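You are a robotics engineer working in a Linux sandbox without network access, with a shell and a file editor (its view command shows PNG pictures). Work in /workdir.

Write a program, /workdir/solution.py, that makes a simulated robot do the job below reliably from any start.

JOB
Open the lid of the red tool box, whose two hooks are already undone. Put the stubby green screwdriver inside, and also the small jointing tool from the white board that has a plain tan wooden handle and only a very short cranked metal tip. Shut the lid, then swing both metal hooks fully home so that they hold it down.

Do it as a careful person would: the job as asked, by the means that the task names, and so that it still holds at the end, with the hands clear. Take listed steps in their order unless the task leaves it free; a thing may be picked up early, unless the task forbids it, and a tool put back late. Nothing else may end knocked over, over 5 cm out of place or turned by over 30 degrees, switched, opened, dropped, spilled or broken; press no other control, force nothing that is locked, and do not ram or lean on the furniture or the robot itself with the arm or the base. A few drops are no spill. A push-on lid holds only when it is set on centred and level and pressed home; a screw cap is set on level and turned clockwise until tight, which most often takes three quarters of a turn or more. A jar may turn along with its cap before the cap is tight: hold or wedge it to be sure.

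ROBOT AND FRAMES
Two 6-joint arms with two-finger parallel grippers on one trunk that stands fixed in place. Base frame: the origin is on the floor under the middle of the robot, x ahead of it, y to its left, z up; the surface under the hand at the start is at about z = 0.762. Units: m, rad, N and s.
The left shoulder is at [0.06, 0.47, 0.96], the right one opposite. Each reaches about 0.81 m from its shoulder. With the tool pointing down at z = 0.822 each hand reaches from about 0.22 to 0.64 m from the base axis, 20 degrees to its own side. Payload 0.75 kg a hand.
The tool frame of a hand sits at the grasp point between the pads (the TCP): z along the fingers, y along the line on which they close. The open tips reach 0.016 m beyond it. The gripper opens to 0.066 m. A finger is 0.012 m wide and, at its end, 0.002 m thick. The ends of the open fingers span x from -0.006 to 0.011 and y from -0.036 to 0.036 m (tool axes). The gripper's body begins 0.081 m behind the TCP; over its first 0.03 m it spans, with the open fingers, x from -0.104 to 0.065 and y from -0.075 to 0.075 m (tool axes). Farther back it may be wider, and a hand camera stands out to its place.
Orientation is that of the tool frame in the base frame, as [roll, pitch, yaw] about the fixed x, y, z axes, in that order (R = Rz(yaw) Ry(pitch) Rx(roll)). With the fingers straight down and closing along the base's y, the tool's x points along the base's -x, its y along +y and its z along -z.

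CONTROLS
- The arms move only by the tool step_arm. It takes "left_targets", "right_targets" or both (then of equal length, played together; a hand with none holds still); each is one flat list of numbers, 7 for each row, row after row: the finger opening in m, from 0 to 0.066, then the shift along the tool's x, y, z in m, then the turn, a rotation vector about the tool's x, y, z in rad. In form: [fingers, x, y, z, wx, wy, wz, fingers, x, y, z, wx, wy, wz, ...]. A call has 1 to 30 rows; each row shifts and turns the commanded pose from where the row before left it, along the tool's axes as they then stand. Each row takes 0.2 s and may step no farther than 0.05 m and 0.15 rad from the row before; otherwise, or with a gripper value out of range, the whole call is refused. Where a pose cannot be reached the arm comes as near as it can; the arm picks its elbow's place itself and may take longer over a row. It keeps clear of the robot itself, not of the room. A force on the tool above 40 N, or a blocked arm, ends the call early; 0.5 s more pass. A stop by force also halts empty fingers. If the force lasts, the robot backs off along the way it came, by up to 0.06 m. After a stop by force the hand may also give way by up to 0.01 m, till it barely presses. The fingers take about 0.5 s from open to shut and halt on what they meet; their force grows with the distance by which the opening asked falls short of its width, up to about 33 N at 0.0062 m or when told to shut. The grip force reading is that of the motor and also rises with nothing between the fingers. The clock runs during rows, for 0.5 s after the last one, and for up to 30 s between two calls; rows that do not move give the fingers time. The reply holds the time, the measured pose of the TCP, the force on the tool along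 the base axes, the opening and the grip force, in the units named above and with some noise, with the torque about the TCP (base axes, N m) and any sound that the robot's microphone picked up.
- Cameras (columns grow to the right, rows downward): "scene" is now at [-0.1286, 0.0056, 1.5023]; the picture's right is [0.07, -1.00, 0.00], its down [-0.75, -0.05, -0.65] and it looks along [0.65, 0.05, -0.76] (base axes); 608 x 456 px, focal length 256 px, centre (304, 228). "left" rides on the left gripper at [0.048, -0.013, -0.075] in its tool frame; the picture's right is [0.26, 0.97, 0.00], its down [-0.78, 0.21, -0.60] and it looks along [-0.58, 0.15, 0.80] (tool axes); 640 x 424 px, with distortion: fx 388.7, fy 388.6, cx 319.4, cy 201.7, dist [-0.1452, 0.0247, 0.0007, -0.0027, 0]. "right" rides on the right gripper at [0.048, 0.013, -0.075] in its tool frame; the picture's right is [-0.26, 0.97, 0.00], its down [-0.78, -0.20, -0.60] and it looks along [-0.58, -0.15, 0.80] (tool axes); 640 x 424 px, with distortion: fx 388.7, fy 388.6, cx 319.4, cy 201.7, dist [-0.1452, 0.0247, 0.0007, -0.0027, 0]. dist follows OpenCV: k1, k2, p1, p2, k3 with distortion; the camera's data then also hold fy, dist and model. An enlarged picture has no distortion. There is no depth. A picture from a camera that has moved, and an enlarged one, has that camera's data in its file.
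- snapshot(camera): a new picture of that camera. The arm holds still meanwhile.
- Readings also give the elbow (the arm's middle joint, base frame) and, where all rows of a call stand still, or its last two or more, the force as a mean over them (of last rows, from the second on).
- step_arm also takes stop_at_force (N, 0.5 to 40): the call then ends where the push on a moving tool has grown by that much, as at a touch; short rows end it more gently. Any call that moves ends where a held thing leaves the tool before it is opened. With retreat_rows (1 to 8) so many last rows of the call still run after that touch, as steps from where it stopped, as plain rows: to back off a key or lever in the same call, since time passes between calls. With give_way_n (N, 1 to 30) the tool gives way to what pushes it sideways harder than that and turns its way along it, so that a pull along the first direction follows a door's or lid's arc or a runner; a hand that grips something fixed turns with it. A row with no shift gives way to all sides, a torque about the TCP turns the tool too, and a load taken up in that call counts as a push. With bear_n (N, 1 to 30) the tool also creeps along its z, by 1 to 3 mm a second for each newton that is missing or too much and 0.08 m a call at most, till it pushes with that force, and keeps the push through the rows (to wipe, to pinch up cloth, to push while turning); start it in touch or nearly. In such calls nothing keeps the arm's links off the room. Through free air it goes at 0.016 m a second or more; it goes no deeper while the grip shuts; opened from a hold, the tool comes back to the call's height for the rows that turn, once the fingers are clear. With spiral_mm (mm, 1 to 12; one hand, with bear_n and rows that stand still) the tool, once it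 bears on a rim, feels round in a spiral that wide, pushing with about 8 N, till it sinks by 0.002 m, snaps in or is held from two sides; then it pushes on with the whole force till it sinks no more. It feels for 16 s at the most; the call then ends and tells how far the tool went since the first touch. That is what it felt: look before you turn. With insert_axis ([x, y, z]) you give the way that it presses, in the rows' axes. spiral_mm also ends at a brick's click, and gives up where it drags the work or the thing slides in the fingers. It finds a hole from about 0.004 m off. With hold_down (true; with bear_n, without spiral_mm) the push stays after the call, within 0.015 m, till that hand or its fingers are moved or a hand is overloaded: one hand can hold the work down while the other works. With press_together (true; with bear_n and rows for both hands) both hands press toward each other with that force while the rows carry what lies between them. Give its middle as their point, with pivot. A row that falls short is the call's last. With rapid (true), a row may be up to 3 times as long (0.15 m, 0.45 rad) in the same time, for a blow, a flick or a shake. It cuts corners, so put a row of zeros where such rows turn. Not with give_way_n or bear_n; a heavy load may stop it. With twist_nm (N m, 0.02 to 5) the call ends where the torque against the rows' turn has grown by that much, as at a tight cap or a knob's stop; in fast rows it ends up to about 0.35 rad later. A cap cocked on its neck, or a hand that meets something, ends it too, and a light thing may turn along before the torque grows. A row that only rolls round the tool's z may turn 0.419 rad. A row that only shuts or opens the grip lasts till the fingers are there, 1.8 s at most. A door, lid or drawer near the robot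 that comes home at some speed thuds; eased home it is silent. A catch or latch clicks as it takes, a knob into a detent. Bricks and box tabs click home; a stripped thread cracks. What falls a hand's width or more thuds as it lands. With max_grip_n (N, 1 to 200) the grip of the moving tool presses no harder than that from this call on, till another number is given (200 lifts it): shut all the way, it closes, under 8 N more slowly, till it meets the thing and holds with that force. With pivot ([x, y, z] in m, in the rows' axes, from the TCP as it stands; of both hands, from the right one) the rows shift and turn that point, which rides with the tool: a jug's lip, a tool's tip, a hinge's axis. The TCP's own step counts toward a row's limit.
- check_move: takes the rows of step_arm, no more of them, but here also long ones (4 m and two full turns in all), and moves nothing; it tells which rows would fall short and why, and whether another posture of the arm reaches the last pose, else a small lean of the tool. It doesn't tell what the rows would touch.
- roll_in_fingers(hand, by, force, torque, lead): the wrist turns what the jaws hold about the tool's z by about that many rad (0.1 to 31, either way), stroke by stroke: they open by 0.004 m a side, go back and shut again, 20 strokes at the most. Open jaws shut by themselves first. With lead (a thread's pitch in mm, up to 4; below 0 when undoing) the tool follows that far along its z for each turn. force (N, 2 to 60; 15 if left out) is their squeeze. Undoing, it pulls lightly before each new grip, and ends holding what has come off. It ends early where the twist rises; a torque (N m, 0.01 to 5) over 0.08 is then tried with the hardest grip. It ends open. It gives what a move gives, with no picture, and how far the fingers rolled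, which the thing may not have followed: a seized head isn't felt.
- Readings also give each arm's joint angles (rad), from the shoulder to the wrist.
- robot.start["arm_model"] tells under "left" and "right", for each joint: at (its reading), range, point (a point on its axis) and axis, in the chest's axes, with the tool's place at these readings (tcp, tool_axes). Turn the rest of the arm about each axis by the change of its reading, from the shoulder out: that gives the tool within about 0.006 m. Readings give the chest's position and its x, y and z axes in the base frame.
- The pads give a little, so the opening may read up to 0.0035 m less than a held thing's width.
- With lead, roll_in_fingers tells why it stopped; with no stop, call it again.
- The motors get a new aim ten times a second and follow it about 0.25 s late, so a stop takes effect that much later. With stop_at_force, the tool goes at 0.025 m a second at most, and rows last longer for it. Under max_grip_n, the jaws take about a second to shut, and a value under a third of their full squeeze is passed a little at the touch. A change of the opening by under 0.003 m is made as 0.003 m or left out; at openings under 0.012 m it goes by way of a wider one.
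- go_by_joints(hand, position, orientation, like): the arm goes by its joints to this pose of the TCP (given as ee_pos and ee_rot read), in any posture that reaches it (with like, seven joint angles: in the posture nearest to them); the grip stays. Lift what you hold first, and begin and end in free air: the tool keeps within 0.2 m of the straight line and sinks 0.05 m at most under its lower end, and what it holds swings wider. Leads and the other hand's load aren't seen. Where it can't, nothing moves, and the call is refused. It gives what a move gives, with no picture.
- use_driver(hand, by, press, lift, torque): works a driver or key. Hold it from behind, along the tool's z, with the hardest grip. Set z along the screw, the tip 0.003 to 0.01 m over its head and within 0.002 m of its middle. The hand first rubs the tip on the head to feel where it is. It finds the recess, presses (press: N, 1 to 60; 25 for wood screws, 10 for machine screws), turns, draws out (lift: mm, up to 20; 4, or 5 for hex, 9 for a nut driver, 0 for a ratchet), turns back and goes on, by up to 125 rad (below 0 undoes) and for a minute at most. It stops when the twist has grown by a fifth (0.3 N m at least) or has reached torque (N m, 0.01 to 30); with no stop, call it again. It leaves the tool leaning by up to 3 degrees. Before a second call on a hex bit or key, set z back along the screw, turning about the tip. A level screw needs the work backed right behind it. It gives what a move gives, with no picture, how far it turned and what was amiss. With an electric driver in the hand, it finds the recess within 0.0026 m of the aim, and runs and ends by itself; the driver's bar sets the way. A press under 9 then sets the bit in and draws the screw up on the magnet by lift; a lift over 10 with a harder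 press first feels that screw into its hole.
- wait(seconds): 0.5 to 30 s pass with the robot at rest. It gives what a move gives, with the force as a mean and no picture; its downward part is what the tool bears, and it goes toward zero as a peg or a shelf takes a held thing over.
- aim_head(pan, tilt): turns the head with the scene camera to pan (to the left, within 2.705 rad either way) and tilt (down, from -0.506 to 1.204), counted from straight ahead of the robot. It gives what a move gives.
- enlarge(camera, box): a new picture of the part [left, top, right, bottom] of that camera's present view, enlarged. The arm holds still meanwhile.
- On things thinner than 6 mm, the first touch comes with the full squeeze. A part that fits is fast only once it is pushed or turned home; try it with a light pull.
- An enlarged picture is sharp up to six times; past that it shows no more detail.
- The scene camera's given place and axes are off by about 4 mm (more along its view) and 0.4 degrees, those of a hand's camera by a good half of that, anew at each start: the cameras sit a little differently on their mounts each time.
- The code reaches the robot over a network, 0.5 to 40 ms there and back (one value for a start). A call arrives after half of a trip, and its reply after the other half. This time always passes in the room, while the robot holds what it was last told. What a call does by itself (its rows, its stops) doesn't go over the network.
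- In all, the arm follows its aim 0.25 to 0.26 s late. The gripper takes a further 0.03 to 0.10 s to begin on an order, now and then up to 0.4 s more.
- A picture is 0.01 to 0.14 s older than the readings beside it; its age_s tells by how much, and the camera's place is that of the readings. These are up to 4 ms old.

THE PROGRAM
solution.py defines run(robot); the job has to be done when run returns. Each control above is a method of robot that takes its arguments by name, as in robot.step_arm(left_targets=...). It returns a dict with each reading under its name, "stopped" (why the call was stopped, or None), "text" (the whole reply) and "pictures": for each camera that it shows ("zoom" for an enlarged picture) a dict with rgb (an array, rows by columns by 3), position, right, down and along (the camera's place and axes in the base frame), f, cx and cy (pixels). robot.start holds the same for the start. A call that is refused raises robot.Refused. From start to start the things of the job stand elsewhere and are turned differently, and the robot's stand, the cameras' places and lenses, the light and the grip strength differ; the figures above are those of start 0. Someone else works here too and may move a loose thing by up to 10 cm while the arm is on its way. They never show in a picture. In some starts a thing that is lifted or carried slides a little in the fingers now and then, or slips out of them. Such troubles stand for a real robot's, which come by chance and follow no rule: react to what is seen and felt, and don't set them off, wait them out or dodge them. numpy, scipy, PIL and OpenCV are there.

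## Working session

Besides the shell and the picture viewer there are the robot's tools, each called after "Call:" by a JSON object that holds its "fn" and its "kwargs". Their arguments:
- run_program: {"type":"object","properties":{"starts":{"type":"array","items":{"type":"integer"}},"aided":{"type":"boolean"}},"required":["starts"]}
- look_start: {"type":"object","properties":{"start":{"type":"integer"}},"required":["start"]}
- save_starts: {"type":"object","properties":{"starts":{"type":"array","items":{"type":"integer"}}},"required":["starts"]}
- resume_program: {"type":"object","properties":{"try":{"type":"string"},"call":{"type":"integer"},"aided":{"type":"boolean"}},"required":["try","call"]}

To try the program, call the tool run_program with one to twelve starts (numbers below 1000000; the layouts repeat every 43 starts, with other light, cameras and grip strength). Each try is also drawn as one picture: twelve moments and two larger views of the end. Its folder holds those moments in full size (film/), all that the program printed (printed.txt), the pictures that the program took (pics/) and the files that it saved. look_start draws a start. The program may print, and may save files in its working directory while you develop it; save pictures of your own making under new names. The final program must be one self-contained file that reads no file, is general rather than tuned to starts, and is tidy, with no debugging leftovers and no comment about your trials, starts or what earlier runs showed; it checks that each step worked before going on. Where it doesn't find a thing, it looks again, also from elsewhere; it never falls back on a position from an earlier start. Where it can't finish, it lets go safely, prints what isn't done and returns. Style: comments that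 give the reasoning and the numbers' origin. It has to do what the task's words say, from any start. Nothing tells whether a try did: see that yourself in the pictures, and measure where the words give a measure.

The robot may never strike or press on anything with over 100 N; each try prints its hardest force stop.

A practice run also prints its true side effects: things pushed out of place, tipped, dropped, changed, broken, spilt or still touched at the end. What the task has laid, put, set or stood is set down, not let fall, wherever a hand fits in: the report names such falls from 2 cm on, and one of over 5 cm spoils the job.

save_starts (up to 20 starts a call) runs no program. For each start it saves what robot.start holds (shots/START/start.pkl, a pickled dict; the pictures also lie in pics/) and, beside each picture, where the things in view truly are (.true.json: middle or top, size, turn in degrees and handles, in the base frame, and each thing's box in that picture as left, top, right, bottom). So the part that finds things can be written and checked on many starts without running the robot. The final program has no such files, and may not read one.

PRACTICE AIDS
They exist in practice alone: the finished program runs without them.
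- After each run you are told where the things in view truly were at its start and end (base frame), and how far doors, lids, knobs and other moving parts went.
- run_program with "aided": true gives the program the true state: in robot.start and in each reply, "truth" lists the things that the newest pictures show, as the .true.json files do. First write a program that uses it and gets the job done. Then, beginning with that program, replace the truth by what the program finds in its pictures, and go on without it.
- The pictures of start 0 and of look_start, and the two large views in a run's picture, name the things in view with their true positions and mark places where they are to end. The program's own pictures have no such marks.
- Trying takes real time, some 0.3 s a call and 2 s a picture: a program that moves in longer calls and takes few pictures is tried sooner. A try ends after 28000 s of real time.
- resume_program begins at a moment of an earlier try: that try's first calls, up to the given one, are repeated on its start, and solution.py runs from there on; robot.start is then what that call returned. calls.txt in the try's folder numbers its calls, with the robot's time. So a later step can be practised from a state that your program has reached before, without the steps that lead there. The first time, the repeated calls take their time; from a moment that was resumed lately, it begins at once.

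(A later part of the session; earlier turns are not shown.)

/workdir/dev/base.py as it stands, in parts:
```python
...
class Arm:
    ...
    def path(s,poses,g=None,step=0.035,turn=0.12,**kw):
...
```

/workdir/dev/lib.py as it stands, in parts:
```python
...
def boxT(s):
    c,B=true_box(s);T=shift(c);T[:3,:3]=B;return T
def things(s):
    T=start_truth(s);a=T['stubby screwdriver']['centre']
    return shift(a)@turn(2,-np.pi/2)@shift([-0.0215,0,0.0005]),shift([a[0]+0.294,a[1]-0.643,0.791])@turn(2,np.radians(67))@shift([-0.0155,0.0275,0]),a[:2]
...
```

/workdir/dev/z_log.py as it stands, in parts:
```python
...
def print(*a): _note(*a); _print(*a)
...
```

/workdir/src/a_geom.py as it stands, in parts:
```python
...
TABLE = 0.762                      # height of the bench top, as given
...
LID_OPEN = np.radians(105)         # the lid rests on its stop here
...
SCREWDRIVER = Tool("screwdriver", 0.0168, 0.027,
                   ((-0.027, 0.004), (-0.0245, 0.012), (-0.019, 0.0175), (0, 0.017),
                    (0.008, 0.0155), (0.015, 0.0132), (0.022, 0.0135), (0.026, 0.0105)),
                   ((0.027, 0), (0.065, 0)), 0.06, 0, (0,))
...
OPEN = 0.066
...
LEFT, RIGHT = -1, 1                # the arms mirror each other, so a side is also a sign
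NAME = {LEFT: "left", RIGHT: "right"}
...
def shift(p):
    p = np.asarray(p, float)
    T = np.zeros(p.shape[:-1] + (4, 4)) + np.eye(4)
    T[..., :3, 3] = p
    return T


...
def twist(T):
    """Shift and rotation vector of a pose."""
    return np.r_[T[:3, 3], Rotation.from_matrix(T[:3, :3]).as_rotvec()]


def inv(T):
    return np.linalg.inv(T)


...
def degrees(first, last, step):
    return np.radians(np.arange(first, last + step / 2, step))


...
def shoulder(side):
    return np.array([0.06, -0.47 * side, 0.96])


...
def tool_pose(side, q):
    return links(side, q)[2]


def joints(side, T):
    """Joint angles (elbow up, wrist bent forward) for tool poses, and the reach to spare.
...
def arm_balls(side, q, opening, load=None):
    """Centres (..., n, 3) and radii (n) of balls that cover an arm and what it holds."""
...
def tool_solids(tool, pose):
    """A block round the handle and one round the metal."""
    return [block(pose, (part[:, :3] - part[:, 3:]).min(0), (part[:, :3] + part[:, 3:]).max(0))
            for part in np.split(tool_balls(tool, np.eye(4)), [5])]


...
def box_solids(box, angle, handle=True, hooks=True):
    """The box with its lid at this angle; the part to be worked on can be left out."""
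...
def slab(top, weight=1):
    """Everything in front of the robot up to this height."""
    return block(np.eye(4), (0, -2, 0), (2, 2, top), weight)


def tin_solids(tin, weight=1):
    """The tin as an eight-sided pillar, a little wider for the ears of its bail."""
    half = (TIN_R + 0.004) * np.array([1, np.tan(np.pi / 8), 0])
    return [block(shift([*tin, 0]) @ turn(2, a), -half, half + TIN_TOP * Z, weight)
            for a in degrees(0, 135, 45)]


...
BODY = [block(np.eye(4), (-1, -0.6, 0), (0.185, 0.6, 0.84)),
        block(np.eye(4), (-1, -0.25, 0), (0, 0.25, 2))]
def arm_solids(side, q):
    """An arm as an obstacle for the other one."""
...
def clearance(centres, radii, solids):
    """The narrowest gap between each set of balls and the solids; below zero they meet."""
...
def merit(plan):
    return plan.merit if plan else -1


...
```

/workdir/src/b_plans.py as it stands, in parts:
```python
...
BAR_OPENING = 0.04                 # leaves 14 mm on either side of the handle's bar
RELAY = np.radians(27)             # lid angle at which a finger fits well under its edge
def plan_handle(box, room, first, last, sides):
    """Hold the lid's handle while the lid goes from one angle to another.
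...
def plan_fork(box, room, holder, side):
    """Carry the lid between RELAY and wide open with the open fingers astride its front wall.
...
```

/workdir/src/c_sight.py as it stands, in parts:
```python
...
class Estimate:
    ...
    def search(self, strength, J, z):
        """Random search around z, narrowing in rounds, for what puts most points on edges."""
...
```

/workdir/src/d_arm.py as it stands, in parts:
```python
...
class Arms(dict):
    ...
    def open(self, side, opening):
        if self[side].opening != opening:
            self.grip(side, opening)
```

```bash
cd /workdir; sed -n 345,700p src/f_job.py
```

```text
        first = unit(state[:3] - eye)
        aside = unit(first * [1, 1, 0] + 1e-6)
        try:
            picture = self.view(self.side_for(state), middle_of(tool, lying(tool, state)), 0.28,
                                -Z - 0.5 * aside)
        except Unseen:
            return 0, None
        yaws = state[3] + degrees(-20, 20, 5)
        score, state = self.matches(tool, picture, state[:3], 0.04, yaws)[0]
        second = unit(state[:3] - picture.eye)
        reach = np.linalg.lstsq(np.c_[second, -first], eye - picture.eye, rcond=None)[0][0]
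        # The crossing errs by a few millimetres, mostly upward, and tells little where the lines
        # are nearly parallel.
        height = picture.eye[2] + reach * second[2] if first @ second < 0.96 else state[2]
        state[:3] += second * (self.rest_height(tool, state, height) - state[2]) / second[2]
        note("  confirm", round(float(score), 2), state, round(height, 4), np.degrees(np.arccos(first @ second)).round())
        return score, lying(tool, state)

    def rest_height(self, tool, point, height):
        """The height of a tool's axis: on the level that fits a measured height, if one does."""
        ground = TABLE + WALL * self.in_box(point)
        levels = np.array([ground, BOARD_TOP, TIN_TOP]) + tool.radius
        level = levels[levels < height + 0.006].max(initial=levels[0])
        return level if height - level < 0.012 else height - 0.004

    def in_box(self, point):
        x, y, z = place(inv(self.box), [point[:3]])[0]
        return abs(x) < HALF_W and abs(y) < HALF_L and z < RIM / 2

    def spot(self, tool, picture, least, radius=0.013):
        """Corrects a tool's place from a hand's picture, where it should score at least so much."""
        self.learn(picture)
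        pose = self.places[tool]
        search = ToolSearch(picture, tool, pose[:3, 3], radius)
        score, state = search.matches(yaw_of(pose) + degrees(-10, 10, 5), [pose[2, 2] < 0])[0]
        note("  spot", round(float(score), 2), state, ((state[:3] - pose[:3, 3]) @ pose[:3, :3] * 1000).round(1))
        if score < least:
            self.lose(tool, pose)
            raise Trouble(f"the {tool.name} is not where it was")
        self.places[tool] = lying(tool, state)

    def lose(self, tool, pose):
        self.places.pop(tool, None)
        self.lost[tool] = pose[:3, 3]

    def stow_plan(self, tool, box, enough=0.012):
        """After a miss the fingers try another site, as something may lie beside the first."""
        site = (0, 0.5, -0.5)[self.misses[tool] % 3]
        return plan_stow(tool, self.places[tool], box, self.room_for(tool, box), site, enough)

    def pick(self, tool, plan):
        side, arm, pose = plan.side, self.arms[plan.side], self.places[tool]
        path, near = inv(pose) @ plan.path, joints(side, plan.path[0])[0]
        self.spot(tool, self.view(side, middle_of(tool, pose), 0.26, near=near), 0.42)
        # The nearer pictures show only a part of the tool, but from much the posture of the
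        # grip, so that the arm's own error cancels.
        self.travel(side, self.places[tool] @ path[0])
        self.spot(tool, self.look(side), 0.37)
        self.way_out = [partial(self.arms.follow, side, self.places[tool] @ path[1::-1], 2 * SLOW)]
        self.arms.settle(side, self.places[tool] @ path[1], 0.004)
        self.spot(tool, self.look(side), 0.33, 0.005)
        pose = self.places[tool]
        path = pose @ path
        self.lose(tool, pose)
        self.misses[tool] += 1
        self.way_out = self.letting_go(side, plan.opening, path[2::-1])
        self.arms.open(side, plan.opening)
        self.arms.settle(side, between(path[1], path[2], 0.25))
        self.arms.lower(side, path[2:3])
        width = self.arms.grip(side, 0)
        note("grip", tool.name, width)
        if not holds(tool, width):
            raise Trouble(f"the fingers missed the {tool.name}")
        self.misses[tool] -= 1
        grasp = grasp_of(pose, arm.pose)
        arm.load = tool_balls(tool, inv(grasp))
        self.held = Held(tool, side, grasp, np.array([path[3], path[1], arm.pose]), plan.opening)
        self.leave([partial(self.arms.follow, side, path[2:], 2 * SLOW)])

    def check_grip(self):
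        """Tells whether a tool is still between the fingers, and forgets it if it isn't."""
        if self.held:
            arm = self.arms[self.held.side]
            if not holds(self.held.tool, self.arms.grip(arm.side, 0)):
                self.lose(self.held.tool, arm.pose)
                self.held = arm.load = None
        return bool(self.held)

    def lay(self, way, opening):
        """Lowers the held tool along a way, from the first pose of it, and lets go."""
        tool, side, grasp = self.held[:3]
        arm = self.arms[side]
        self.way_out = [partial(self.arms.follow, side, way[::-1], 2 * SLOW)]
        self.arms.settle(side, way[0], 0.005)
        self.arms.lower(side, way[1:], 1.5 * SLOW)
        if not self.check_grip():
            raise Trouble(f"the {tool.name} has slipped out of the fingers")
        laid = arm.pose @ inv(grasp)
        self.held = arm.load = None
        self.lost[tool] = laid[:3, 3]
        self.leave(self.letting_go(side, opening, way[::-1]))
        return laid

    def put(self):
        """Lays the held tool in the box, and looks that it is there."""
        tool, side, grasp, way_back, _ = self.held
        if self.in_box(way_back[-1, :3, 3]):       # it had fallen in: it is only set down afresh
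            laid = self.put_back()
        else:
            plan = self.lid and plan_put(tool, grasp, self.box, self.room_for(tool, self.box), side)
            if not plan:
                self.put_back()
                raise Trouble(f"the {tool.name} can't be laid in the box as it was held")
            laid = self.lay(self.approach(side, plan.path[::-1], 0), plan.opening)
        self.stowed[tool] = inv(self.box) @ laid
        picture = self.view(side, middle_of(tool, laid), 0.3)
        self.learn(picture)
        floor = np.r_[laid[:2, 3], TABLE + WALL + tool.radius]
        score, state = self.matches(tool, picture, floor, 0.08, degrees(0, 355, 5))[0]
        note("  inside", round(float(score), 2), state)
        # The fingers held it down to the floor, so a faint match in the shade there is believed,
        # and one elsewhere only if it is beyond doubt.
        pose = lying(tool, state) if score > 0.37 else self.find(tool, SURE)
        if pose is None:
            print(f"The {tool.name} was laid on the box's floor, but is not to be seen there.")
        elif self.in_box(pose[:3, 3]):
            self.stowed[tool] = inv(self.box) @ pose
        else:
            del self.stowed[tool]
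            self.places[tool] = pose
            raise Trouble(f"the {tool.name} has not stayed in the box")

    def put_back(self):
        self.travel(self.held.side, self.held.way_back[0])
        return self.lay(self.held.way_back, self.held.opening)

    def stow(self, tool):
        fallen_in = self.in_box(self.places[tool][:3, 3])
        _, plan = self.stow_plan(tool, self.box)
        if fallen_in and (not plan or self.misses[tool] > 2):      # no hand fits in there
            self.stowed[tool] = inv(self.box) @ self.places.pop(tool)
        elif plan:
            self.pick(tool, plan)
            self.put()
        else:
            self.lose(tool, self.places[tool])
            raise Trouble(f"no hand can both take the {tool.name} and lay it in the box")

    # ------------------------------------------------------------ the hooks
    def hook_angle(self, end):
        """Measures a hook's angle, with the scene camera if that faces it, else with a hand's."""
        target = place(self.box, [[HALF_W + 0.01, end * (HOOK_Y + 0.015), HOOK_Z + 0.03]])[0]
        if self.box[0, 0] < 0:
            self.park()
            picture = self.zoom(target, 0.12)
        else:
            side = LEFT if end * self.box[1, 1] > 0 else RIGHT
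            self.park(-side)
            aside = (0, 0.6, -0.6)[(self.pushes[end] - 1) % 3]     # a second look is from elsewhere
            picture = self.view(side, target, 0.2, self.box[:3, :3] @ [-1, aside, -1])
        self.check_box(picture)
        scores = hook_scores(picture, self.box, end)
        note("hook", end, scores.max().round(2), np.median(scores).round(2), scores.argmax() - 10)
        return np.radians(scores.argmax() - 10)

    def shut_hook(self, end):
        plan = plan_hook(self.box, self.room(0.6), end, seed=self.setbacks)
        if plan.merit < -0.01:
            raise Trouble("a hook is out of reach")
        side = plan.side
        path = self.approach(side, plan.path, OPEN)
        inward = -end * self.box[:3, 1]
        back = shift(-0.012 * inward) @ path[-1]
        self.way_out = [partial(self.arms.follow, side, path[::-1])]
        self.arms.move(side, between(path[0], path[1], 0.4))
        self.arms.settle(side, path[1], 0.003)
        self.arms.move(side, path[2:-1])
        self.pushes[end] += 1
        beyond = 0.005 + 0.003 * self.pushes[end]
        self.arms.move(side, [path[-1], shift(beyond * inward) @ path[-1]], pressing=True)
        note("hook pressed", (self.arms[side].pose[:3, 3] - path[-1, :3, 3]) @ self.box[:3, :3] * 1000)
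        self.leave([partial(self.arms.move, side, [back, back @ slide(2, -0.06)], 2 * SLOW)])
        self.estimate.loosen_box(0.003)
        if abs(self.hook_angle(end)) > np.radians(6):
            raise Trouble("a hook is not fully home")
        self.hooked.add(end)

    # ------------------------------------------------------------ sliding the box
    def ease(self, box, work):
        """The merit of the best way to do a piece of work with the box standing here."""
        if work == SLIDE:
            return min(map(merit, plan_slide(self.box, box, self.room()))) + 0.004
        if work == LID:
            return plan_lid(box, self.room())[0]
        if work in ENDS:                   # a finger that grazes the box still pushes the hook
            return plan_hook(box, self.room(0.6), work).merit + 0.005
        return 1 if self.in_box(self.places[work][:3, 3]) else self.stow_plan(work, box, 0.009)[0]

    def stands(self):
        """Other places for the box as (cost, pose), the cheapest first.

        It stays well within 5 cm and 30 degrees of where it belongs, no nearer the board and
        little nearer the bench's edge.  A slide costs 6 mm of merit, each further one more,
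        and 3 mm for each 0.1 m of the way.
        """
        x, y, yaw = grid(*[np.linspace(-0.04, 0.04, 5)] * 2, degrees(-24, 24, 6))
        boxes = shift(np.c_[x, y, 0 * x]) @ self.home @ turn(2, yaw)
        was, then = place(self.home, OUTLINE), place(boxes, OUTLINE)
        ways = np.linalg.norm(then - place(self.box, OUTLINE), axis=2).mean(1)
        free = ((np.hypot(x, y) < 0.042) & (ways > 0.015)
                & (then[..., 0].max(1) < was[:, 0].max() + 0.005)
                & (then[..., 0].min(1) > was[:, 0].min() - 0.025))
        costs = 0.006 + 0.003 * self.slides + 0.03 * ways
        return [(costs[i], boxes[i]) for i in np.argsort(costs) if free[i]]

    def make_room(self, works):
        """Slides the open box if it is astray or stands badly for the work left.  Tells if it did.

        A place is worth the least merit of that work, up to 9 mm.  If no place will do for all
        of it, one is sought for the next piece alone.
        """
        def worth(box, wanted, to_beat):
            far, turned = apart(self.home, box)
            least = -0.011 if far > 0.045 or turned > np.radians(28) else 0.009
            for work in list(wanted):
                least = min(least, self.ease(box, work))
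                if least <= to_beat:       # at the next place this is likely to fail again
                    wanted.sort(key=lambda other: other != work)
                    break
            return least

        for wanted in (list(works), [works[0]]):
            best = max(worth(self.box, wanted, -0.012) - 0.002 * self.setbacks, -0.012)
            wanted, goal = [SLIDE, *wanted], None
            for cost, stand in self.stands():
                if 0.009 - cost > best:
                    value = worth(stand, wanted, best + cost) - cost
                    best, goal = (value, stand) if value > best else (best, goal)
            if best > -0.012:
                break
        note("room", len(works), round(best * 1000), goal is not None and (twist(inv(self.box) @ goal)[[0, 1, 5]] * [1000, 1000, 57.3]).round())
        if goal is not None:
            self.slide_box(goal)
        return goal is not None

    def slide_box(self, goal):
        first, paths = self.box, {}
        self.slides += 1
        for _, side, opening, path in plan_slide(first, goal, self.room()):
            path = paths[side] = self.approach(side, self.box @ inv(first) @ path, opening)
            self.way_out = [partial(self.arms.open, side, opening), *self.way_out,
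                            partial(self.arms.back_off, side)]
            self.arms.move(side, between(path[0], path[1], 0.5))
            self.arms.settle(side, path[1])
            self.arms.grip(side, 0, 20)
            note("pinch", side, self.arms[side].width, (place(inv(self.box) @ self.arms[side].pose, [TIP])[0] * 1000).round())
        ways = {side: self.arms[side].along(path[2:-1]) for side, path in paths.items()}
        try:
            self.arms.play(ways, SLOW / 2)
        finally:                           # the box has come about as far as the hands have
            come = sum(apart(path[1], self.arms[side].pose)[0] for side, path in paths.items())
            whole = sum(apart(path[1], path[-2])[0] for path in paths.values())
            self.estimate.set_box(between(first, goal, come / whole), 0.006)
        self.leave()

    # ------------------------------------------------------------ the order of things
    def do(self, work):
        if work in TOOLS:
            self.stow(work)
        elif work in ENDS:
            self.shut_hook(work)
        elif self.lid:
            self.shut_lid()
        else:
            self.open_lid()

    def advance(self):
        """Looks how things stand and does the next step.  Tells whether all is done."""
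        self.check_grip()
        self.leave()
        if self.held:
            self.put()
        self.survey()
        missing = tuple(tool for tool in TOOLS if tool not in self.stowed)
        undone = tuple(end for end in sorted(ENDS, key=self.pushes.get) if end not in self.hooked)
        works = ((*missing, LID) if self.lid else (LID, *missing) * bool(missing)) + undone
        unplaced = [tool for tool in missing if tool not in self.places]
        if not self.calibrated:
            self.calibrate()
        elif unplaced:
            pose = self.find(unplaced[0])
            if pose is None:
                raise Trouble(f"the {unplaced[0].name} is not to be seen")
            self.places[unplaced[0]] = pose
        elif works:
            if not (self.lid and self.make_room(works)):
                self.setbacks += 1
                self.do(works[0])
            self.setbacks = 0
        else:
            return True
        return False

    def give_up(self):
        """Sets down what is held, takes the hands away and says what is left to do."""
        def set_down():
            if self.check_grip():
                self.put_back()

        for step in self.leave, set_down, self.leave, self.park:
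            with suppress(Trouble):
                step()
        left = [f"put the {tool.name} in the box" for tool in TOOLS if tool not in self.stowed]
        left += ["shut the lid"] * bool(left or self.lid)
        left += ["swing the hooks home"] * (len(self.hooked) < len(ENDS))
        print("Not done:", ", ".join(left or ["look the work over"]))


def run(robot):
    job = Job(robot)
    troubles = []
    for _ in range(70):                    # the job takes about a dozen steps if nothing goes amiss
        try:
            if job.advance():
                print("Both tools are in the box; the lid is shut and both hooks are home.")
                return
            troubles.append(None)
        except Trouble as trouble:
            print(f"Trying again, as {trouble}.")
            troubles.append("halted" if isinstance(trouble, Halted) else str(trouble))
            if troubles[-8:].count(troubles[-1]) > 3:
                break
    job.give_up()
```

```bash
cd /workdir; cat dev/g4.py; cat dev/e3.py; cat dev/lib.py; cat mk.sh; cat dev/z_log.py; ls runs 2>/dev/null | tail -5; ls
```

```text
from lib import *
import lib
def posts(lid): return [block(lid,(-BAR_R,e*(BAR_HALF-BAR_R-0.003),LID_TOP),(BAR_R,e*(BAR_HALF+BAR_R),BAR_Z+BAR_R)) for e in ENDS]
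def desc(b,h,last):
    if not h: return 'none'
    r=inv(b)@h.path[-2]; r0=inv(b)@h.path[1]
    q=joints(h.side,h.path)[0]
    n=len(h.path)-2; ang=np.linspace(0,last,n)
    op=[BAR_OPENING]+[2*BAR_R]*(n-2)+[BAR_OPENING]
    gl=[clearance(*arm_balls(h.side,q[1+i],op[i]),box_solids(b,ang[i],handle=False)) for i in range(n)]
    gp=[clearance(*arm_balls(h.side,q[1+i],op[i]),posts(b@lid_pose(ang[i]))) for i in range(n)]
    return '%s m%3.0f y%4.0f lean%4.0f pitch%4.0f%4.0f lid %3.0f %3.0f post %3.0f %3.0f %3.0f'%(NAME[h.side][0],h.merit*1000,r[1,3]*1000,np.degrees(np.arcsin(r[1,2])),np.degrees(np.arctan2(r0[0,2],-r0[2,2])),np.degrees(np.arctan2(r[0,2],-r[2,2])),min(gl[:-1])*1000,gl[-1]*1000,gp[0]*1000,min(gp[1:-1])*1000,gp[-1]*1000)
for s in (eval(sys.argv[2]) if sys.argv[2:] else range(43))[int(sys.argv[1])::2]:
    b=boxT(s);sd,jt,tin=things(s);room=BODY+tin_solids(tin)+tool_solids(SCREWDRIVER,sd)+[slab(TABLE)]
    m,h,f=plan_lid(b,room)
    print('%2d'%s,'AB'[int(b[0,0]>0)],'%3.0f'%(m*1000),'fork ' if f else 'alone',desc(b,h,RELAY if f else LID_OPEN),flush=True)
from lib import *
D={**pickle.load(open('carry0.pkl','rb')),**pickle.load(open('carry1.pkl','rb'))}
for s in sorted(D):
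    line='%2d %s'%(s,'AB'[int(D[s]['jointer'][5][0,0]>0)])
    for n in ('screwdriver','jointer'):
        side,a,b,solids,load,box,tin=D[s][n]
        way=plan_travel(side,a,b,0,solids,load)
        if way is None: line+=' | none'; continue
        T=tool_pose(side,way); c=place(T,load[2:3,:3])[:,0]
        seg=np.r_[0,np.linalg.norm(np.diff(c,axis=0),axis=1)]+1e-9
        inside=np.maximum(c[:,1]-(tin[1]-0.665),np.minimum(c[:,0]-tin[0]-0.21,c[:,1]-(tin[1]-0.85)))
        line+=' | len %.2f top %.2f in %4.0f floor %.2f'%(seg.sum(),c[:,2].max(),inside.min()*1000,seg[inside<0.02].sum())
    print(line,flush=True)
import sys,time,pickle,glob,json,os
exec(''.join(open(f).read() for f in sorted(glob.glob('/workdir/src/[a-y]_*.py'))))
from util import true_box,start_truth,montage,label,loadpic
np.set_printoptions(precision=3,suppress=True,linewidth=160)
def boxT(s):
    c,B=true_box(s);T=shift(c);T[:3,:3]=B;return T
def things(s):
    T=start_truth(s);a=T['stubby screwdriver']['centre']
    return shift(a)@turn(2,-np.pi/2)@shift([-0.0215,0,0.0005]),shift([a[0]+0.294,a[1]-0.643,0.791])@turn(2,np.radians(67))@shift([-0.0155,0.0275,0]),a[:2]
def motors_of(r,side):
    T=shift(r[NAME[side]+'_ee_pos']);T[:3,:3]=Rotation.from_euler('xyz',r[NAME[side]+'_ee_rot']).as_matrix();return joints(side,T)[0]
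def mkpic(data,cam,r):
    p=Picture(data,cam,motors_of(r,cam) if cam else None)
    b=[arm_balls(s,motors_of(r,s),r[NAME[s]+'_grip_width']) for s in(LEFT,RIGHT)];p.mask(*(np.concatenate(x) for x in zip(*b)));return p
def dots(im,p,P,col=(0,255,0),r=1):
    for u,v in p.pixels(P):cv2.circle(im,(int(u*16),int(v*16)),r*12,col,-1,cv2.LINE_AA,4)
def show(p):
    im=p.rgb.copy();im[cv2.morphologyEx(np.uint8(p.free>0.99),cv2.MORPH_GRADIENT,np.ones((2,2)))>0]=(0,255,255);return im
note=lambda *a:None
def entries(run):
    return pickle.load(open(glob.glob(f'/workdir/runs/{run}/log.pkl')[0],'rb'))
def epic(e):
    d=dict(e['data']);d['rgb']=cv2.imdecode(e['jpg'],1);p=Picture(d,e['camera'],e['motors']);p.pose=e['pose']
    h,w=p.free.shape;p.free=np.unpackbits(e['free'])[:h*w].reshape(h,w).astype(np.float32);return p
def truepose(e,tool):
    if tool is SCREWDRIVER:
        t=e['truth']['stubby screwdriver'];return shift(t['centre'])@turn(2,np.radians(t['yaw']))@shift([-0.0195,0,0.0005])
    t=e['truth']['short jointer'];return shift(t['centre'])@turn(2,np.radians(t['yaw']))@shift([-0.02,0.0173,-0.001])@turn(2,-0.089)
def topview(p,T,hx,hy,res):
    A,B=np.meshgrid(np.arange(*hx,res),-np.arange(*hy,res))
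    return sample(p.rgb,p.pixels(place(T,np.c_[A.ravel(),B.ravel(),0*A.ravel()]))).reshape(*A.shape,3)
#!/bin/bash
# with extras: the development build; without: the final one, without its notes
if [ $# -gt 0 ]; then cat src/[a-y]_*.py "$@" > solution.py
else cat src/[a-y]_*.py | grep -v '^ *note(' > solution.py; fi
wc -l solution.py


# ======== development only: logging ========
import pickle, time, traceback
LOG = []; WHAT = ['']; TRUTH = {}; CALLS = [0]
np.set_printoptions(precision=3, suppress=True, linewidth=160)
def _note(*a):
    with open('notes.txt', 'a') as f: f.write('[%d] ' % CALLS[0] + ' '.join(str(x) for x in a) + '\n')
_print = print_ = print; note = _note
def print(*a): _note(*a); _print(*a)
class Spy:
    def __init__(s, r): s.r = r; s.start = r.start; s.Refused = r.Refused; s.eat(r.start)
    def eat(s, rep):
        for t in rep.get('truth') or []:
            old = TRUTH.get(t['name']); TRUTH[t['name']] = t; t['call'] = CALLS[0]
            if old and 'centre' in t and t['name'] not in ('tool box lid',) and 'hook' not in t['name'] and np.linalg.norm(np.subtract(old['centre'], t['centre'])) > 0.006: _note('  truth', t['name'], old['centre'], '->', t['centre'], t.get('yaw'))
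    def __getattr__(s, n):
        def f(**k):
            CALLS[0] += 1; rep = getattr(s.r, n)(**k); s.eat(rep)
            if rep.get('stopped'): _note('STOPPED', rep['stopped'])
            for l in rep['text'].split('\n'):
                if any(w in l for w in ('sound', 'heard', 'hear', 'short')): _note('TEXT', l[:200])
            if n == 'step_arm':
                s.last = rep
                if WHAT[0].startswith(('open_lid', 'shut_', 'take_', 'slide')) and 'tool box' in TRUTH:
                    t = TRUTH['tool box']; hs = [h for h in ('left', 'right') if h + '_targets' in k]
                    with open('trace.txt', 'a') as f: print_(CALLS[0], WHAT[0], len(k[hs[0] + '_targets']) // 7, hs[0][0], np.round(np.array(rep[hs[0] + '_ee_pos']) * 1000, 1), 'box', np.round(np.array(t['centre']) * 1000).astype(int), t['yaw'], 'lid', TRUTH['tool box lid']['now'], 'F', round(np.linalg.norm(rep[hs[0] + '_force'])), [v['now'] for n_, v in TRUTH.items() if 'hook' in n_ and 'now' in v], file=f)
                F = max(np.linalg.norm(rep[h + '_force']) for h in ('left', 'right'))
                if F > 30: _note('force', round(F))
            return rep
        return f
def _wrap(cls, name, fmt=None):
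    old = getattr(cls, name)
    def f(self, *a, **k):
        t = time.process_time()
        if not fmt: WHAT[0] = name + ''.join(' ' + x.name for x in a if hasattr(x, 'name')); _note('>', name, *[getattr(x, 'name', x) for x in a if not isinstance(x, (np.ndarray, Plan))])
        r = old(self, *a, **k)
        if fmt: fmt(self, r, *a, **k)
        return r
    setattr(cls, name, f)
def _dev(self, p, data, camera):
    LOG.append(dict(call=CALLS[0], data={k: v for k, v in data.items() if k != 'rgb'}, jpg=cv2.imencode('.png', data['rgb'])[1], camera=camera, motors=p.motors, pose=p.pose, x=self.estimate.x.copy(), P=self.estimate.P.copy(), free=np.packbits(p.free > 0.99), lid=self.lid, truth=dict(TRUTH), places={t.name: p for t, p in self.places.items()}, tin=self.tin, held=self.held and (self.held.tool.name, self.held.side, self.held.grasp), hands={s: (a.pose, a.width) for s, a in self.arms.items()}, box=self.box, what=WHAT[0]))
    p.entry = LOG[-1]
def _learn(self, ok, p):
    e = ''
    if 'tool box' in TRUTH: e = ((self.box[:2, 3] - TRUTH['tool box']['centre'][:2]) * 1000).round(1), 'lid', TRUTH['tool box lid']['now']
    p.entry['pose'] = p.pose; p.entry['box'] = self.box
    _note('  learn', p.camera, ok, np.round(getattr(self.estimate, 'support', 0), 2), 'box', self.estimate.x[:2].round(4), np.degrees(self.estimate.x[2]).round(1), e); self.estimate.support = 0
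_wrap(Job, 'develop', _dev); _wrap(Job, 'learn', _learn)
for n in ('survey', 'open_lid', 'shut_lid', 'pick', 'put', 'find', 'shut_hook', 'slide_box', 'calibrate', 'stow', 'take_handle', 'hook_angle'): _wrap(Job, n)
_run = run
def run(robot):
    try: _run(Spy(robot))
    except Exception: _print(traceback.format_exc()[-700:]); _note(traceback.format_exc())
    finally: pickle.dump(LOG, open('log.pkl', 'wb')); _note('cpu', round(time.process_time()))
035_start255
035_start265
035_start277
036_start240
037_start249
__pycache__
dev
mk.sh
mont.py
n.sh
pics
r.sh
runs
shots
sl.sh
solution.py
src
start0
tab.py
view
```

```bash
cd /workdir/dev; cat > g5.py <<'E'
from lib import *
def endgap(b,h,op=BAR_OPENING):
    q=joints(h.side,h.path[-2])[0]
    return clearance(*arm_balls(h.side,q,op),box_solids(b,LID_OPEN,handle=False))*1000
for s in (eval(sys.argv[2]) if sys.argv[2:] else range(43))[int(sys.argv[1])::2]:
    b=boxT(s);sd,jt,tin=things(s);room=BODY+tin_solids(tin)+tool_solids(SCREWDRIVER,sd)+[slab(TABLE)]
    a=plan_handle(b,room,0,LID_OPEN,(LEFT,RIGHT))
    line='%2d %s'%(s,'AB'[int(b[0,0]>0)])
    if a:
        r=inv(b)@a.path[-2]
        line+=' alone %s m%3.0f pitch %3.0f gap40 %3.0f gap22 %3.0f'%(NAME[a.side][0],a.merit*1000,np.degrees(np.arctan2(r[0,2],-r[2,2])),endgap(b,a),endgap(b,a,0.022))
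    else: line+=' alone none'
    for side in (LEFT,RIGHT):
        h=plan_handle(b,room,0,RELAY,[side])
        if h:
            f=plan_fork(b,room,arm_solids(side,joints(side,h.path[-2])[0]),-side)
            line+=' | %s %3.0f fork %3.0f'%(NAME[side][0],merit(h)*1000,merit(f)*1000)
    print(line,flush=True)
E
export OMP_NUM_THREADS=1; (python g5.py 0 > /tmp/g50.txt &  python g5.py 1 > /tmp/g51.txt; wait); sort -n /tmp/g50.txt /tmp/g51.txt
```

```text
 0 B alone l m  8 pitch  55 gap40   2 gap22   9 | l  21 fork  21 | r  21 fork -1000
 1 B alone none | l  20 fork  14 | r  22 fork -1000
 2 A alone none | l  18 fork  -4 | r  11 fork   6
 3 A alone none | l  10 fork  14 | r  21 fork   7
 4 B alone l m  1 pitch  65 gap40   3 gap22   8 | l  15 fork  21 | r  22 fork -1000
 5 A alone r m  9 pitch 105 gap40  13 gap22  13 | l  14 fork  15 | r  21 fork  -0
 6 B alone r m 18 pitch 115 gap40  13 gap22  14 | r  22 fork   8
 7 A alone none | l  10 fork  18 | r  21 fork  -3
 8 A alone none | l  14 fork  18 | r  21 fork   6
 9 A alone none | l  14 fork  20 | r  21 fork   4
10 B alone l m 10 pitch  95 gap40  10 gap22  12 | l  21 fork  21 | r  21 fork -1000
11 A alone none | l  21 fork  -4 | r  12 fork  19
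12 A alone r m 11 pitch 105 gap40  13 gap22  13 | r  21 fork -1000
13 B alone r m  8 pitch  55 gap40   2 gap22   7 | l  20 fork   6 | r  22 fork -1000
14 A alone none | l  21 fork  18 | r  21 fork  18
15 B alone r m  3 pitch  55 gap40   2 gap22   7 | l  21 fork -1000 | r  22 fork  17
16 A alone none | l  19 fork   4 | r  16 fork  14
17 A alone none | l  11 fork  18 | r  21 fork  -5
18 A alone none | l  16 fork   5 | r  17 fork   4
19 A alone none | l   8 fork  18 | r  21 fork  -4
20 B alone r m  9 pitch  65 gap40   3 gap22   9 | l  17 fork -1000 | r  22 fork  -4
21 B alone r m 10 pitch  55 gap40   3 gap22  10 | r  22 fork -1000
22 A alone r m 11 pitch 105 gap40  13 gap22  13 | l  12 fork  18 | r  21 fork  -9
23 B alone l m  3 pitch  55 gap40   2 gap22   7 | l  17 fork  21 | r  22 fork -1000
24 A alone none | l  20 fork  -2 | r  15 fork  18
25 B alone r m  9 pitch  55 gap40   3 gap22  10 | l  10 fork  14 | r  22 fork -1000
26 A alone none | l  12 fork   8 | r  20 fork  -1
27 A alone none | l  15 fork   9 | r  18 fork  10
28 A alone none | l  13 fork  18 | r  21 fork  -0
29 B alone none | l  21 fork -1000 | r  22 fork  13
30 A alone none | l  21 fork  19 | r  21 fork  17
31 A alone none | l  18 fork   8 | r  18 fork   6
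32 A alone l m-11 pitch  65 gap40   1 gap22   1 | l  21 fork  11 | r  21 fork  11
33 A alone l m  6 pitch  85 gap40   7 gap22  10 | l  20 fork   7 | r  18 fork   8
34 B alone r m  9 pitch  55 gap40   3 gap22  10 | l  21 fork -1000 | r  22 fork  21
35 B alone r m  3 pitch  55 gap40   2 gap22   7 | l  20 fork -1000 | r  22 fork  12
36 B alone none | l  22 fork  21 | r  21 fork -1000
37 A alone r m-10 pitch  65 gap40   1 gap22   1 | l  18 fork  15 | r  21 fork   7
38 A alone none | l  19 fork  15 | r  21 fork   9
39 B alone r m 14 pitch  95 gap40  10 gap22  12 | l  20 fork -1000 | r  22 fork  19
40 B alone l m  8 pitch  55 gap40   2 gap22   7 | l  20 fork  19 | r  22 fork -1000
41 A alone none | l  21 fork   1 | r  15 fork  18
42 A alone none | l  18 fork  19 | r  21 fork   5
```

```bash
cd /workdir; grep -n "open_lid\|take_handle" runs/035_start249/trace.txt | head -20; ls runs/035_start249 runs/035_start249/film | head -40; sed -n 20,40p runs/035_start249/calls.txt | cut -c1-200
```

```text
1:31 take_handle 1 r [ 289.  -555.3 1152.6] box [365 -82 822] 112.0 lid -0.0 F 12 [50.2, 50.0]
2:32 take_handle 20 r [ 382.7 -111.  1015.9] box [365 -82 822] 112.0 lid -0.0 F 18 [50.2, 50.0]
3:34 take_handle 6 r [375.6 -98.5 976.6] box [365 -82 822] 112.0 lid -0.0 F 7 [50.2, 50.0]
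4:35 take_handle 4 r [374.8 -97.3 948.4] box [365 -82 822] 112.0 lid -0.0 F 7 [50.2, 50.0]
5:36 take_handle 1 r [373.9 -97.2 946.7] box [366 -82 822] 112.0 lid -0.0 F 8 [50.3, 50.1]
6:37 take_handle 22 r [ 278.5 -132.5  999.2] box [362 -86 822] 111.0 lid 53.6 F 19 [50.4, 50.1]
7:38 take_handle 22 r [ 220.4 -151.   983.8] box [362 -86 822] 111.0 lid 82.6 F 17 [50.4, 50.2]
8:39 take_handle 21 r [ 192.1 -161.5  960.4] box [362 -87 822] 112.0 lid 99.6 F 5 [50.5, 50.3]
9:40 take_handle 1 r [ 190.2 -162.2  957.2] box [362 -87 822] 111.0 lid 101.4 F 5 [50.6, 50.4]
10:41 take_handle 7 r [ 139.  -201.7  992.7] box [ 320 -152  822] 101.0 lid 94.6 F 13 [50.6, 50.6]
31:123 take_handle 1 r [ 284.9 -553.9 1158.4] box [ 359 -129  822] 101.0 lid 26.3 F 2 [53.9, 54.2]
32:124 take_handle 18 r [ 288.9 -133.2 1053.8] box [ 359 -129  822] 101.0 lid 26.7 F 15 [54.0, 54.3]
33:126 take_handle 6 r [ 305.9 -134.7 1015. ] box [ 359 -129  822] 101.0 lid 26.9 F 8 [54.1, 54.3]
34:127 take_handle 4 r [ 316.4 -129.4  988.4] box [ 359 -129  822] 101.0 lid 27.0 F 5 [54.1, 54.4]
35:128 take_handle 3 r [ 319.2 -128.   992.1] box [ 359 -129  822] 101.0 lid 27.1 F 13 [54.1, 54.4]
36:129 take_handle 3 r [ 319.7 -129.4  989.5] box [ 359 -129  822] 101.0 lid 27.1 F 12 [54.1, 54.4]
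37:130 take_handle 1 r [ 317.1 -129.4  987.8] box [ 360 -129  822] 101.0 lid 27.3 F 2 [54.2, 54.5]
38:131 take_handle 3 r [ 313.3 -129.5  989.8] box [ 360 -129  822] 101.0 lid 29.0 F 21 [54.2, 54.5]
39:132 take_handle 13 l [ 453.2   47.4 1024. ] box [ 360 -129  822] 101.0 lid 29.3 F 23 [54.3, 54.5]
40:133 take_handle 21 l [ 279.   545.7 1159.4] box [ 360 -129  822] 101.0 lid 29.6 F 16 [54.4, 54.6]
runs/035_start249:
calls.txt
film
film.png
log.pkl
notes.txt
pics
printed.txt
solution.py
trace.txt

runs/035_start249/film:
00_0s.png
01_25s.png
02_50s.png
03_71s.png
04_90s.png
05_120s.png
06_159s.png
07_200s.png
08_245s.png
09_289s.png
10_362s.png
11_423s.png
20 50.2 s snapshot
21 55.6 s step_arm
22 55.6 s enlarge
23 61.7 s enlarge
24 62.3 s enlarge
25 63.7 s enlarge
26 71.1 s step_arm
27 71.1 s snapshot
28 77.3 s step_arm
29 77.3 s enlarge
30 83.6 s enlarge
31 85.5 s step_arm
32 90.0 s step_arm
33 90.1 s snapshot
34 92.1 s step_arm
35 93.5 s step_arm
36 95.9 s step_arm
37 100.8 s step_arm
38 105.8 s step_arm
39 110.5 s step_arm
40 112.3 s step_arm
```

```bash
cd /workdir; cp solution.py /tmp/dev_solution.py; cat > solution.py <<'E'
import numpy as np, cv2
def run(robot):
    def tell(r):
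        T={t['name']:t for t in r.get('truth') or []}
        b=T.get('tool box',{}); l=T.get('tool box lid',{})
        print(np.round(np.array(r['right_ee_pos'])*1000),np.round(r['right_force']),r['right_grip_width'],b.get('centre'),b.get('yaw'),l.get('now'))
    def pic(i):
        r=robot.snapshot(camera='right'); cv2.imwrite('h%d.png'%i,r['pictures']['right']['rgb'][...,::-1])
        r=robot.enlarge(camera='scene',box=[300,230,460,350]); cv2.imwrite('z%d.png'%i,r['pictures']['zoom']['rgb'][...,::-1]); tell(r)
    pic(0)
    for i in range(1,6):
        robot.step_arm(right_targets=[0.04,0,0,-0.014,0,0,0]); pic(i)
E
```

```text
(no output)
```

Call:
{"fn": "resume_program", "kwargs": {"try": "035_start249", "call": 40, "aided": true}}

```text
start 249: the program crashed; ended at 112 s after 2 calls; force stops 0; side effects: tool box lid is still touched; picture: runs/038_start249/film.png
truly, at the start (base frame, m): tool box lid middle [0.365, -0.082, 0.915], turned to -0.0 degrees (shut 0.0, open 105.0); stubby screwdriver middle [0.38, 0.26, 0.939], turned -90.0 degrees; tool box middle [0.365, -0.082, 0.822], turned 112.0 degrees; short jointer middle [0.674, -0.383, 0.792], turned 67.0 degrees; right tool box hook middle [0.408, 0.09, 0.87], turned to 50.2 degrees (shut 0.0, open 80.0); lid middle [0.38, 0.26, 0.921], turned -90.0 degrees; emulsion tin middle [0.38, 0.26, 0.84], turned -90.0 degrees
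truly, at the end (base frame, m): tool box lid middle [0.224, -0.141, 0.972], turned to 101.4 degrees (shut 0.0, open 105.0); stubby screwdriver middle [0.38, 0.26, 0.939], turned -90.0 degrees; tool box middle [0.362, -0.087, 0.822], turned 111.0 degrees; short jointer middle [0.674, -0.383, 0.792], turned 67.0 degrees; right tool box hook middle [0.407, 0.084, 0.869], turned to 50.6 degrees (shut 0.0, open 80.0); left tool box hook middle [0.511, -0.182, 0.869], turned to 50.4 degrees (shut 0.0, open 80.0); lid middle [0.38, 0.26, 0.921], turned -90.0 degrees; safety drawer middle [0.435, -0.082, 0.634], slid to 0.0 (shut 0.0, open 0.33); tan rag middle [0.563, -0.163, 0.765], its own corners [[0.588, -0.072, 0.768], [0.509, -0.194, 0.763], [0.59, -0.252, 0.767], [0.51, -0.132, 0.763]], 62% lying open
truly, parts that move: tool box lid turns from 0 (shut) to 105 (open) degrees: -0 at the start, -0 to 101.4 on the way, 101.4 at the end; right tool box hook turns from 0 (shut) to 80 (open) degrees: 50.2 at the start, 50.2 to 50.6 on the way, 50.6 at the end; left tool box hook turns from 0 (shut) to 80 (open) degrees: 50.4 at the start, 50.4 to 50.4 on the way, 50.4 at the end; safety drawer slides from 0 (shut) to 330 (open) mm: 0 at the start, 0 to 0 on the way, 0 at the end
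Traceback (most recent call last):
  File "solution.py", line 10, in run
    pic(0)
    ~~~^^^
  File "solution.py", line 9, in pic
    r=robot.enlarge(camera='scene',box=[300,230,460,350]); cv2.imwrite('z%d.png'%i,r['pictures']['zoom']['rgb'][...,::-1]); tell(r)
                                                                                                                            ~~~~^^^
  File "solution.py", line 6, in tell
    print(np.round(np.array(r['right_ee_pos'])*1000),np.round(r['right_force']),r['right_grip_width'],b.get('centre'),b.get('yaw'),l.get('now'))
                            ~^^^^^^^^^^^^^^^^
KeyError: 'right_ee_pos'
```

```bash
cd /workdir; cat > solution.py <<'E'
import numpy as np, cv2
def run(robot):
    def pic(i,m):
        r=robot.snapshot(camera='right'); cv2.imwrite('h%d.png'%i,r['pictures']['right']['rgb'][...,::-1])
        r=robot.enlarge(camera='scene',box=[300,230,460,350]); cv2.imwrite('z%d.png'%i,r['pictures']['zoom']['rgb'][...,::-1])
        T={t['name']:t for t in (m.get('truth') or [])+(r.get('truth') or [])}
        b=T.get('tool box',{}); l=T.get('tool box lid',{})
        print(np.round(np.array(m['right_ee_pos'])*1000),np.round(m['right_force']),m['right_grip_width'],b.get('centre'),b.get('yaw'),l.get('now'))
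    pic(0,robot.start)
    for i in range(1,6):
        pic(i,robot.step_arm(right_targets=[0.04,0,0,-0.014,0,0,0]))
E
```

```text
(no output)
```

Call:
{"fn": "resume_program", "kwargs": {"try": "035_start249", "call": 40, "aided": true}}

```text
start 249: the program ran to its end; ended at 117 s after 17 calls; force stops 0; side effects: tool box was pushed out of place; tool box lid is still touched; picture: runs/039_start249/film.png
truly, at the start (base frame, m): tool box lid middle [0.365, -0.082, 0.915], turned to -0.0 degrees (shut 0.0, open 105.0); stubby screwdriver middle [0.38, 0.26, 0.939], turned -90.0 degrees; tool box middle [0.365, -0.082, 0.822], turned 112.0 degrees; short jointer middle [0.674, -0.383, 0.792], turned 67.0 degrees; right tool box hook middle [0.408, 0.09, 0.87], turned to 50.2 degrees (shut 0.0, open 80.0); lid middle [0.38, 0.26, 0.921], turned -90.0 degrees; emulsion tin middle [0.38, 0.26, 0.84], turned -90.0 degrees
truly, at the end (base frame, m): tool box lid middle [0.199, -0.17, 0.976], turned to 95.9 degrees (shut 0.0, open 105.0); stubby screwdriver middle [0.38, 0.26, 0.939], turned -90.0 degrees; tool box middle [0.337, -0.151, 0.822], turned 98.0 degrees; short jointer middle [0.674, -0.383, 0.792], turned 67.0 degrees; right tool box hook middle [0.422, 0.004, 0.869], turned to 50.6 degrees (shut 0.0, open 80.0); left tool box hook middle [0.46, -0.279, 0.869], turned to 50.4 degrees (shut 0.0, open 80.0); lid middle [0.38, 0.26, 0.921], turned -90.0 degrees
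truly, parts that move: tool box lid turns from 0 (shut) to 105 (open) degrees: -0 at the start, -0 to 103.8 on the way, 95.9 at the end; right tool box hook turns from 0 (shut) to 80 (open) degrees: 50.2 at the start, 50.2 to 50.6 on the way, 50.6 at the end; left tool box hook turns from 0 (shut) to 80 (open) degrees: 50.4 at the start, 50.4 to 50.4 on the way, 50.4 at the end; safety drawer slides from 0 (shut) to 330 (open) mm: 0 at the start, 0 to 0 on the way, 0 at the end
[ 190. -162.  957.] [-1. -4. -2.] 0.0395 [0.362, -0.087, 0.822] 111.0 101.4
[ 181. -167.  955.] [  1.  18. -13.] 0.0395 [0.359, -0.099, 0.822] 108.0 103.8
[ 174. -176.  960.] [  2.  19. -15.] 0.0393 [0.353, -0.125, 0.822] 102.0 99.6
[ 165. -185.  968.] [  2.  19. -16.] 0.0393 [0.342, -0.143, 0.825] 98.0 99.7
[ 156. -191.  983.] [-1.  9. -7.] 0.0403 [0.338, -0.15, 0.822] 97.0 96.4
[ 149. -200.  992.] [ 1.  8. -7.] 0.038 [0.337, -0.151, 0.822] 98.0 95.9
```

```bash
cd /workdir; cp /tmp/dev_solution.py solution.py; python -c "
import cv2,numpy as np
d='runs/039_start249/'
r=lambda n:cv2.resize(cv2.imread(d+n+'.png'),(640,440))
cv2.imwrite('view/a.png',np.vstack([np.hstack([r('h0'),r('z0')]),np.hstack([r('h3'),r('z3')]),np.hstack([r('h5'),r('z5')])]))"
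```

```text
(no output)
```

View /workdir/view/a.png

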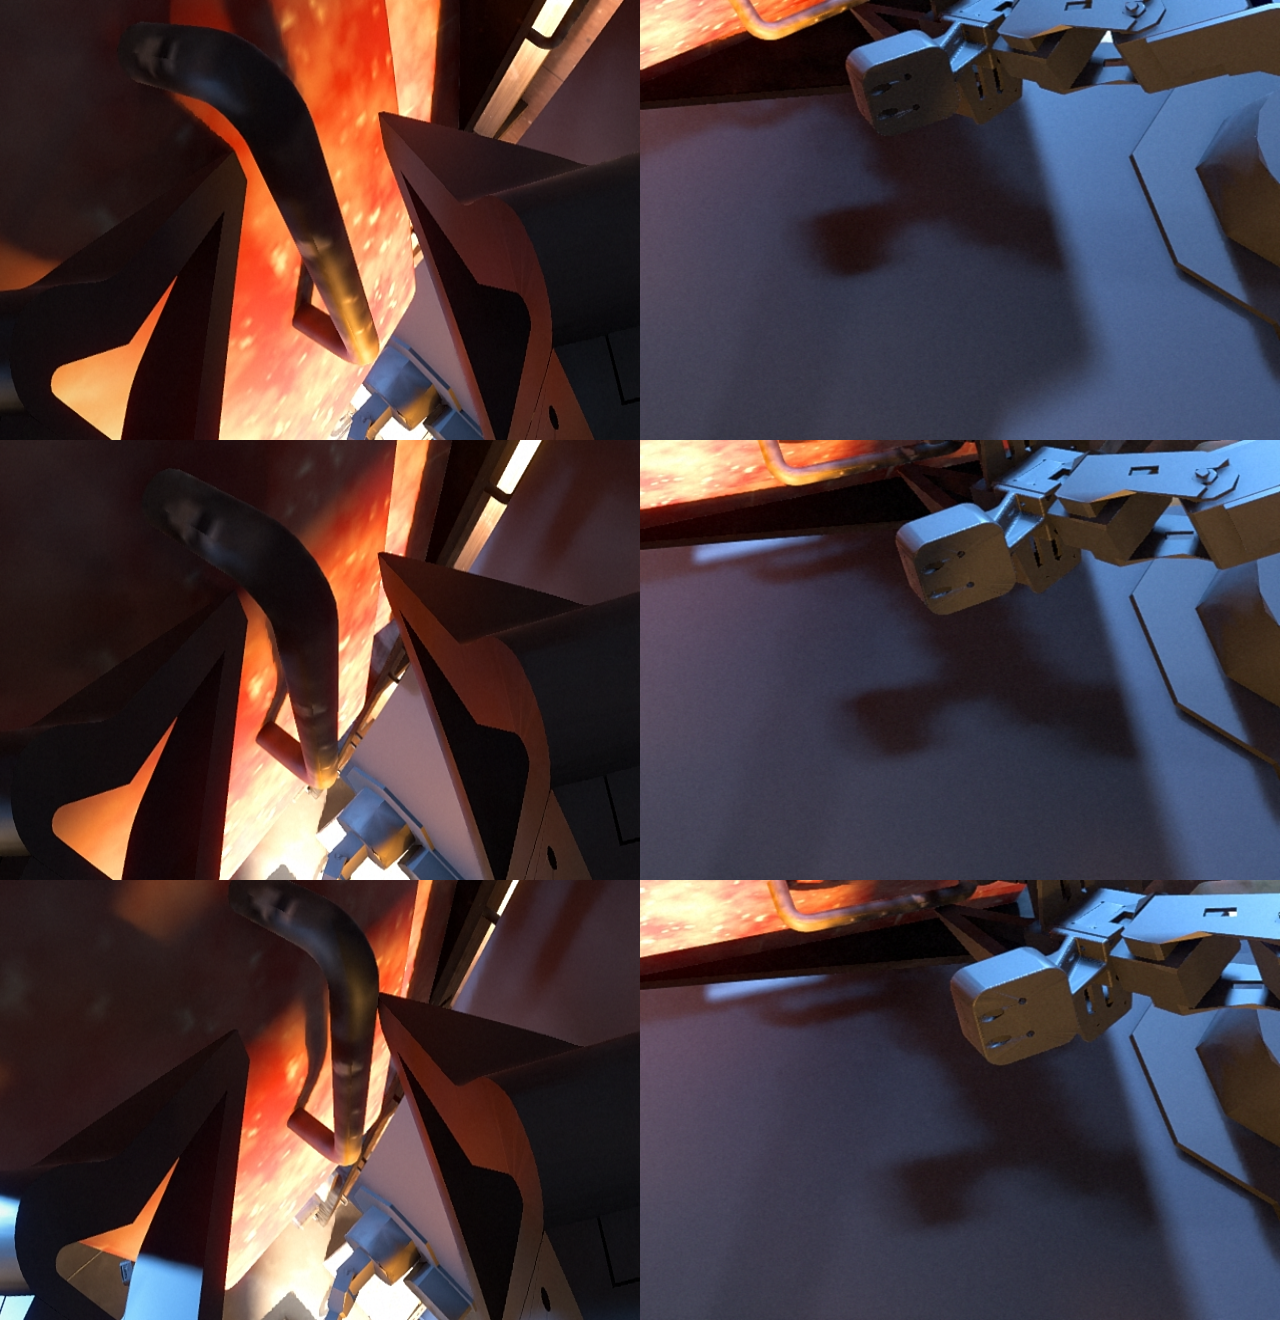

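```bash
cd /workdir; for d in runs/0{2,3}*_start*; do s=${d##*start}; l=$((s%43)); case $l in 0|13|20|21|25|34|15|35|40|4|23) [ -f $d/trace.txt ] && python - $d $l <<'E'
import sys,re
L=[l for l in open(sys.argv[1]+'/trace.txt')]
out=[]
for l in L:
    m=re.search(r'^(\d+) (\S+) (\d+) .* lid (\S+) F (\d+)',l)
    if m and m.group(2)=='take_handle' and float(m.group(4))>90: out.append('%s:%s'%(m.group(1),m.group(4)))
print(sys.argv[1][5:],sys.argv[2],' '.join(out))
E
;; esac; done
```

```text
030_start187 15 
030_start207 35 
033_start215 0 
033_start219 4 
033_start230 15 
033_start250 35 
035_start228 13 44:100.5 45:101.5 46:105.0 104:105.0 105:105.0 106:105.0 108:105.0 109:105.0 110:105.0
035_start235 20 39:102.1 40:103.4 41:105.0 98:105.0 99:105.0 101:105.0 102:105.0 103:105.0 104:92.1
035_start236 21 37:101.8 38:104.4 39:105.0 118:105.0 119:105.0 120:105.0 122:105.0 123:105.0 124:104.1
035_start238 23 47:99.3 48:105.0 49:105.0
035_start240 25 38:99.9 39:102.8 40:105.0 228:105.0 229:105.0
035_start249 34 39:99.6 40:101.4 41:94.6
035_start255 40 50:105.0 51:105.0
```

```bash
cd /workdir; cat src/a_geom.py src/b_plans.py > solution.py; cat >> solution.py <<'E'

import pickle
def run(robot):
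    s=robot.start; side=RIGHT
    T=shift(s['right_ee_pos']);T[:3,:3]=Rotation.from_euler('xyz',s['right_ee_rot']).as_matrix()
    q0=joints(side,T)[0]; other=shift(s['left_ee_pos']);other[:3,:3]=Rotation.from_euler('xyz',s['left_ee_rot']).as_matrix()
    solids=BODY+[slab(TABLE+0.07)]+arm_solids(LEFT,joints(LEFT,other)[0])
    rng=np.random.default_rng(0); out=[]
    while len(out)<260:
        q=rng.uniform([-1.5,-1.3,-1,-2.3,0.2,-2.93],[2.3,1.17,2.85,2.3,2.1,2.93])
        way=np.linspace(q0,q,31); P=tool_pose(side,way); same,spare=joints(side,P)
        if spare.min()<0 or np.abs(same-way).max()>1e-4: continue
        if P[-1,2,2]>0.2 or P[-1,0,3]<0.05: continue
        if clearance(*arm_balls(side,way,OPEN),solids).min()<0.01: continue
        if len(out)%2 and np.linalg.norm((P[-1,:3,3]-shoulder(side))[:2])>0.25: continue
        rows=[float(v) for a,b in zip(P,P[1:]) for v in (OPEN,*twist(inv(a)@b))]
        try: r=robot.check_move(right_targets=rows)
        except robot.Refused as e: r={'text':'REFUSED '+str(e)}
        out.append((way,{k:v for k,v in r.items() if k!='pictures'}))
    pickle.dump(out,open('probe.pkl','wb'))
E
```

```text
(no output)
```

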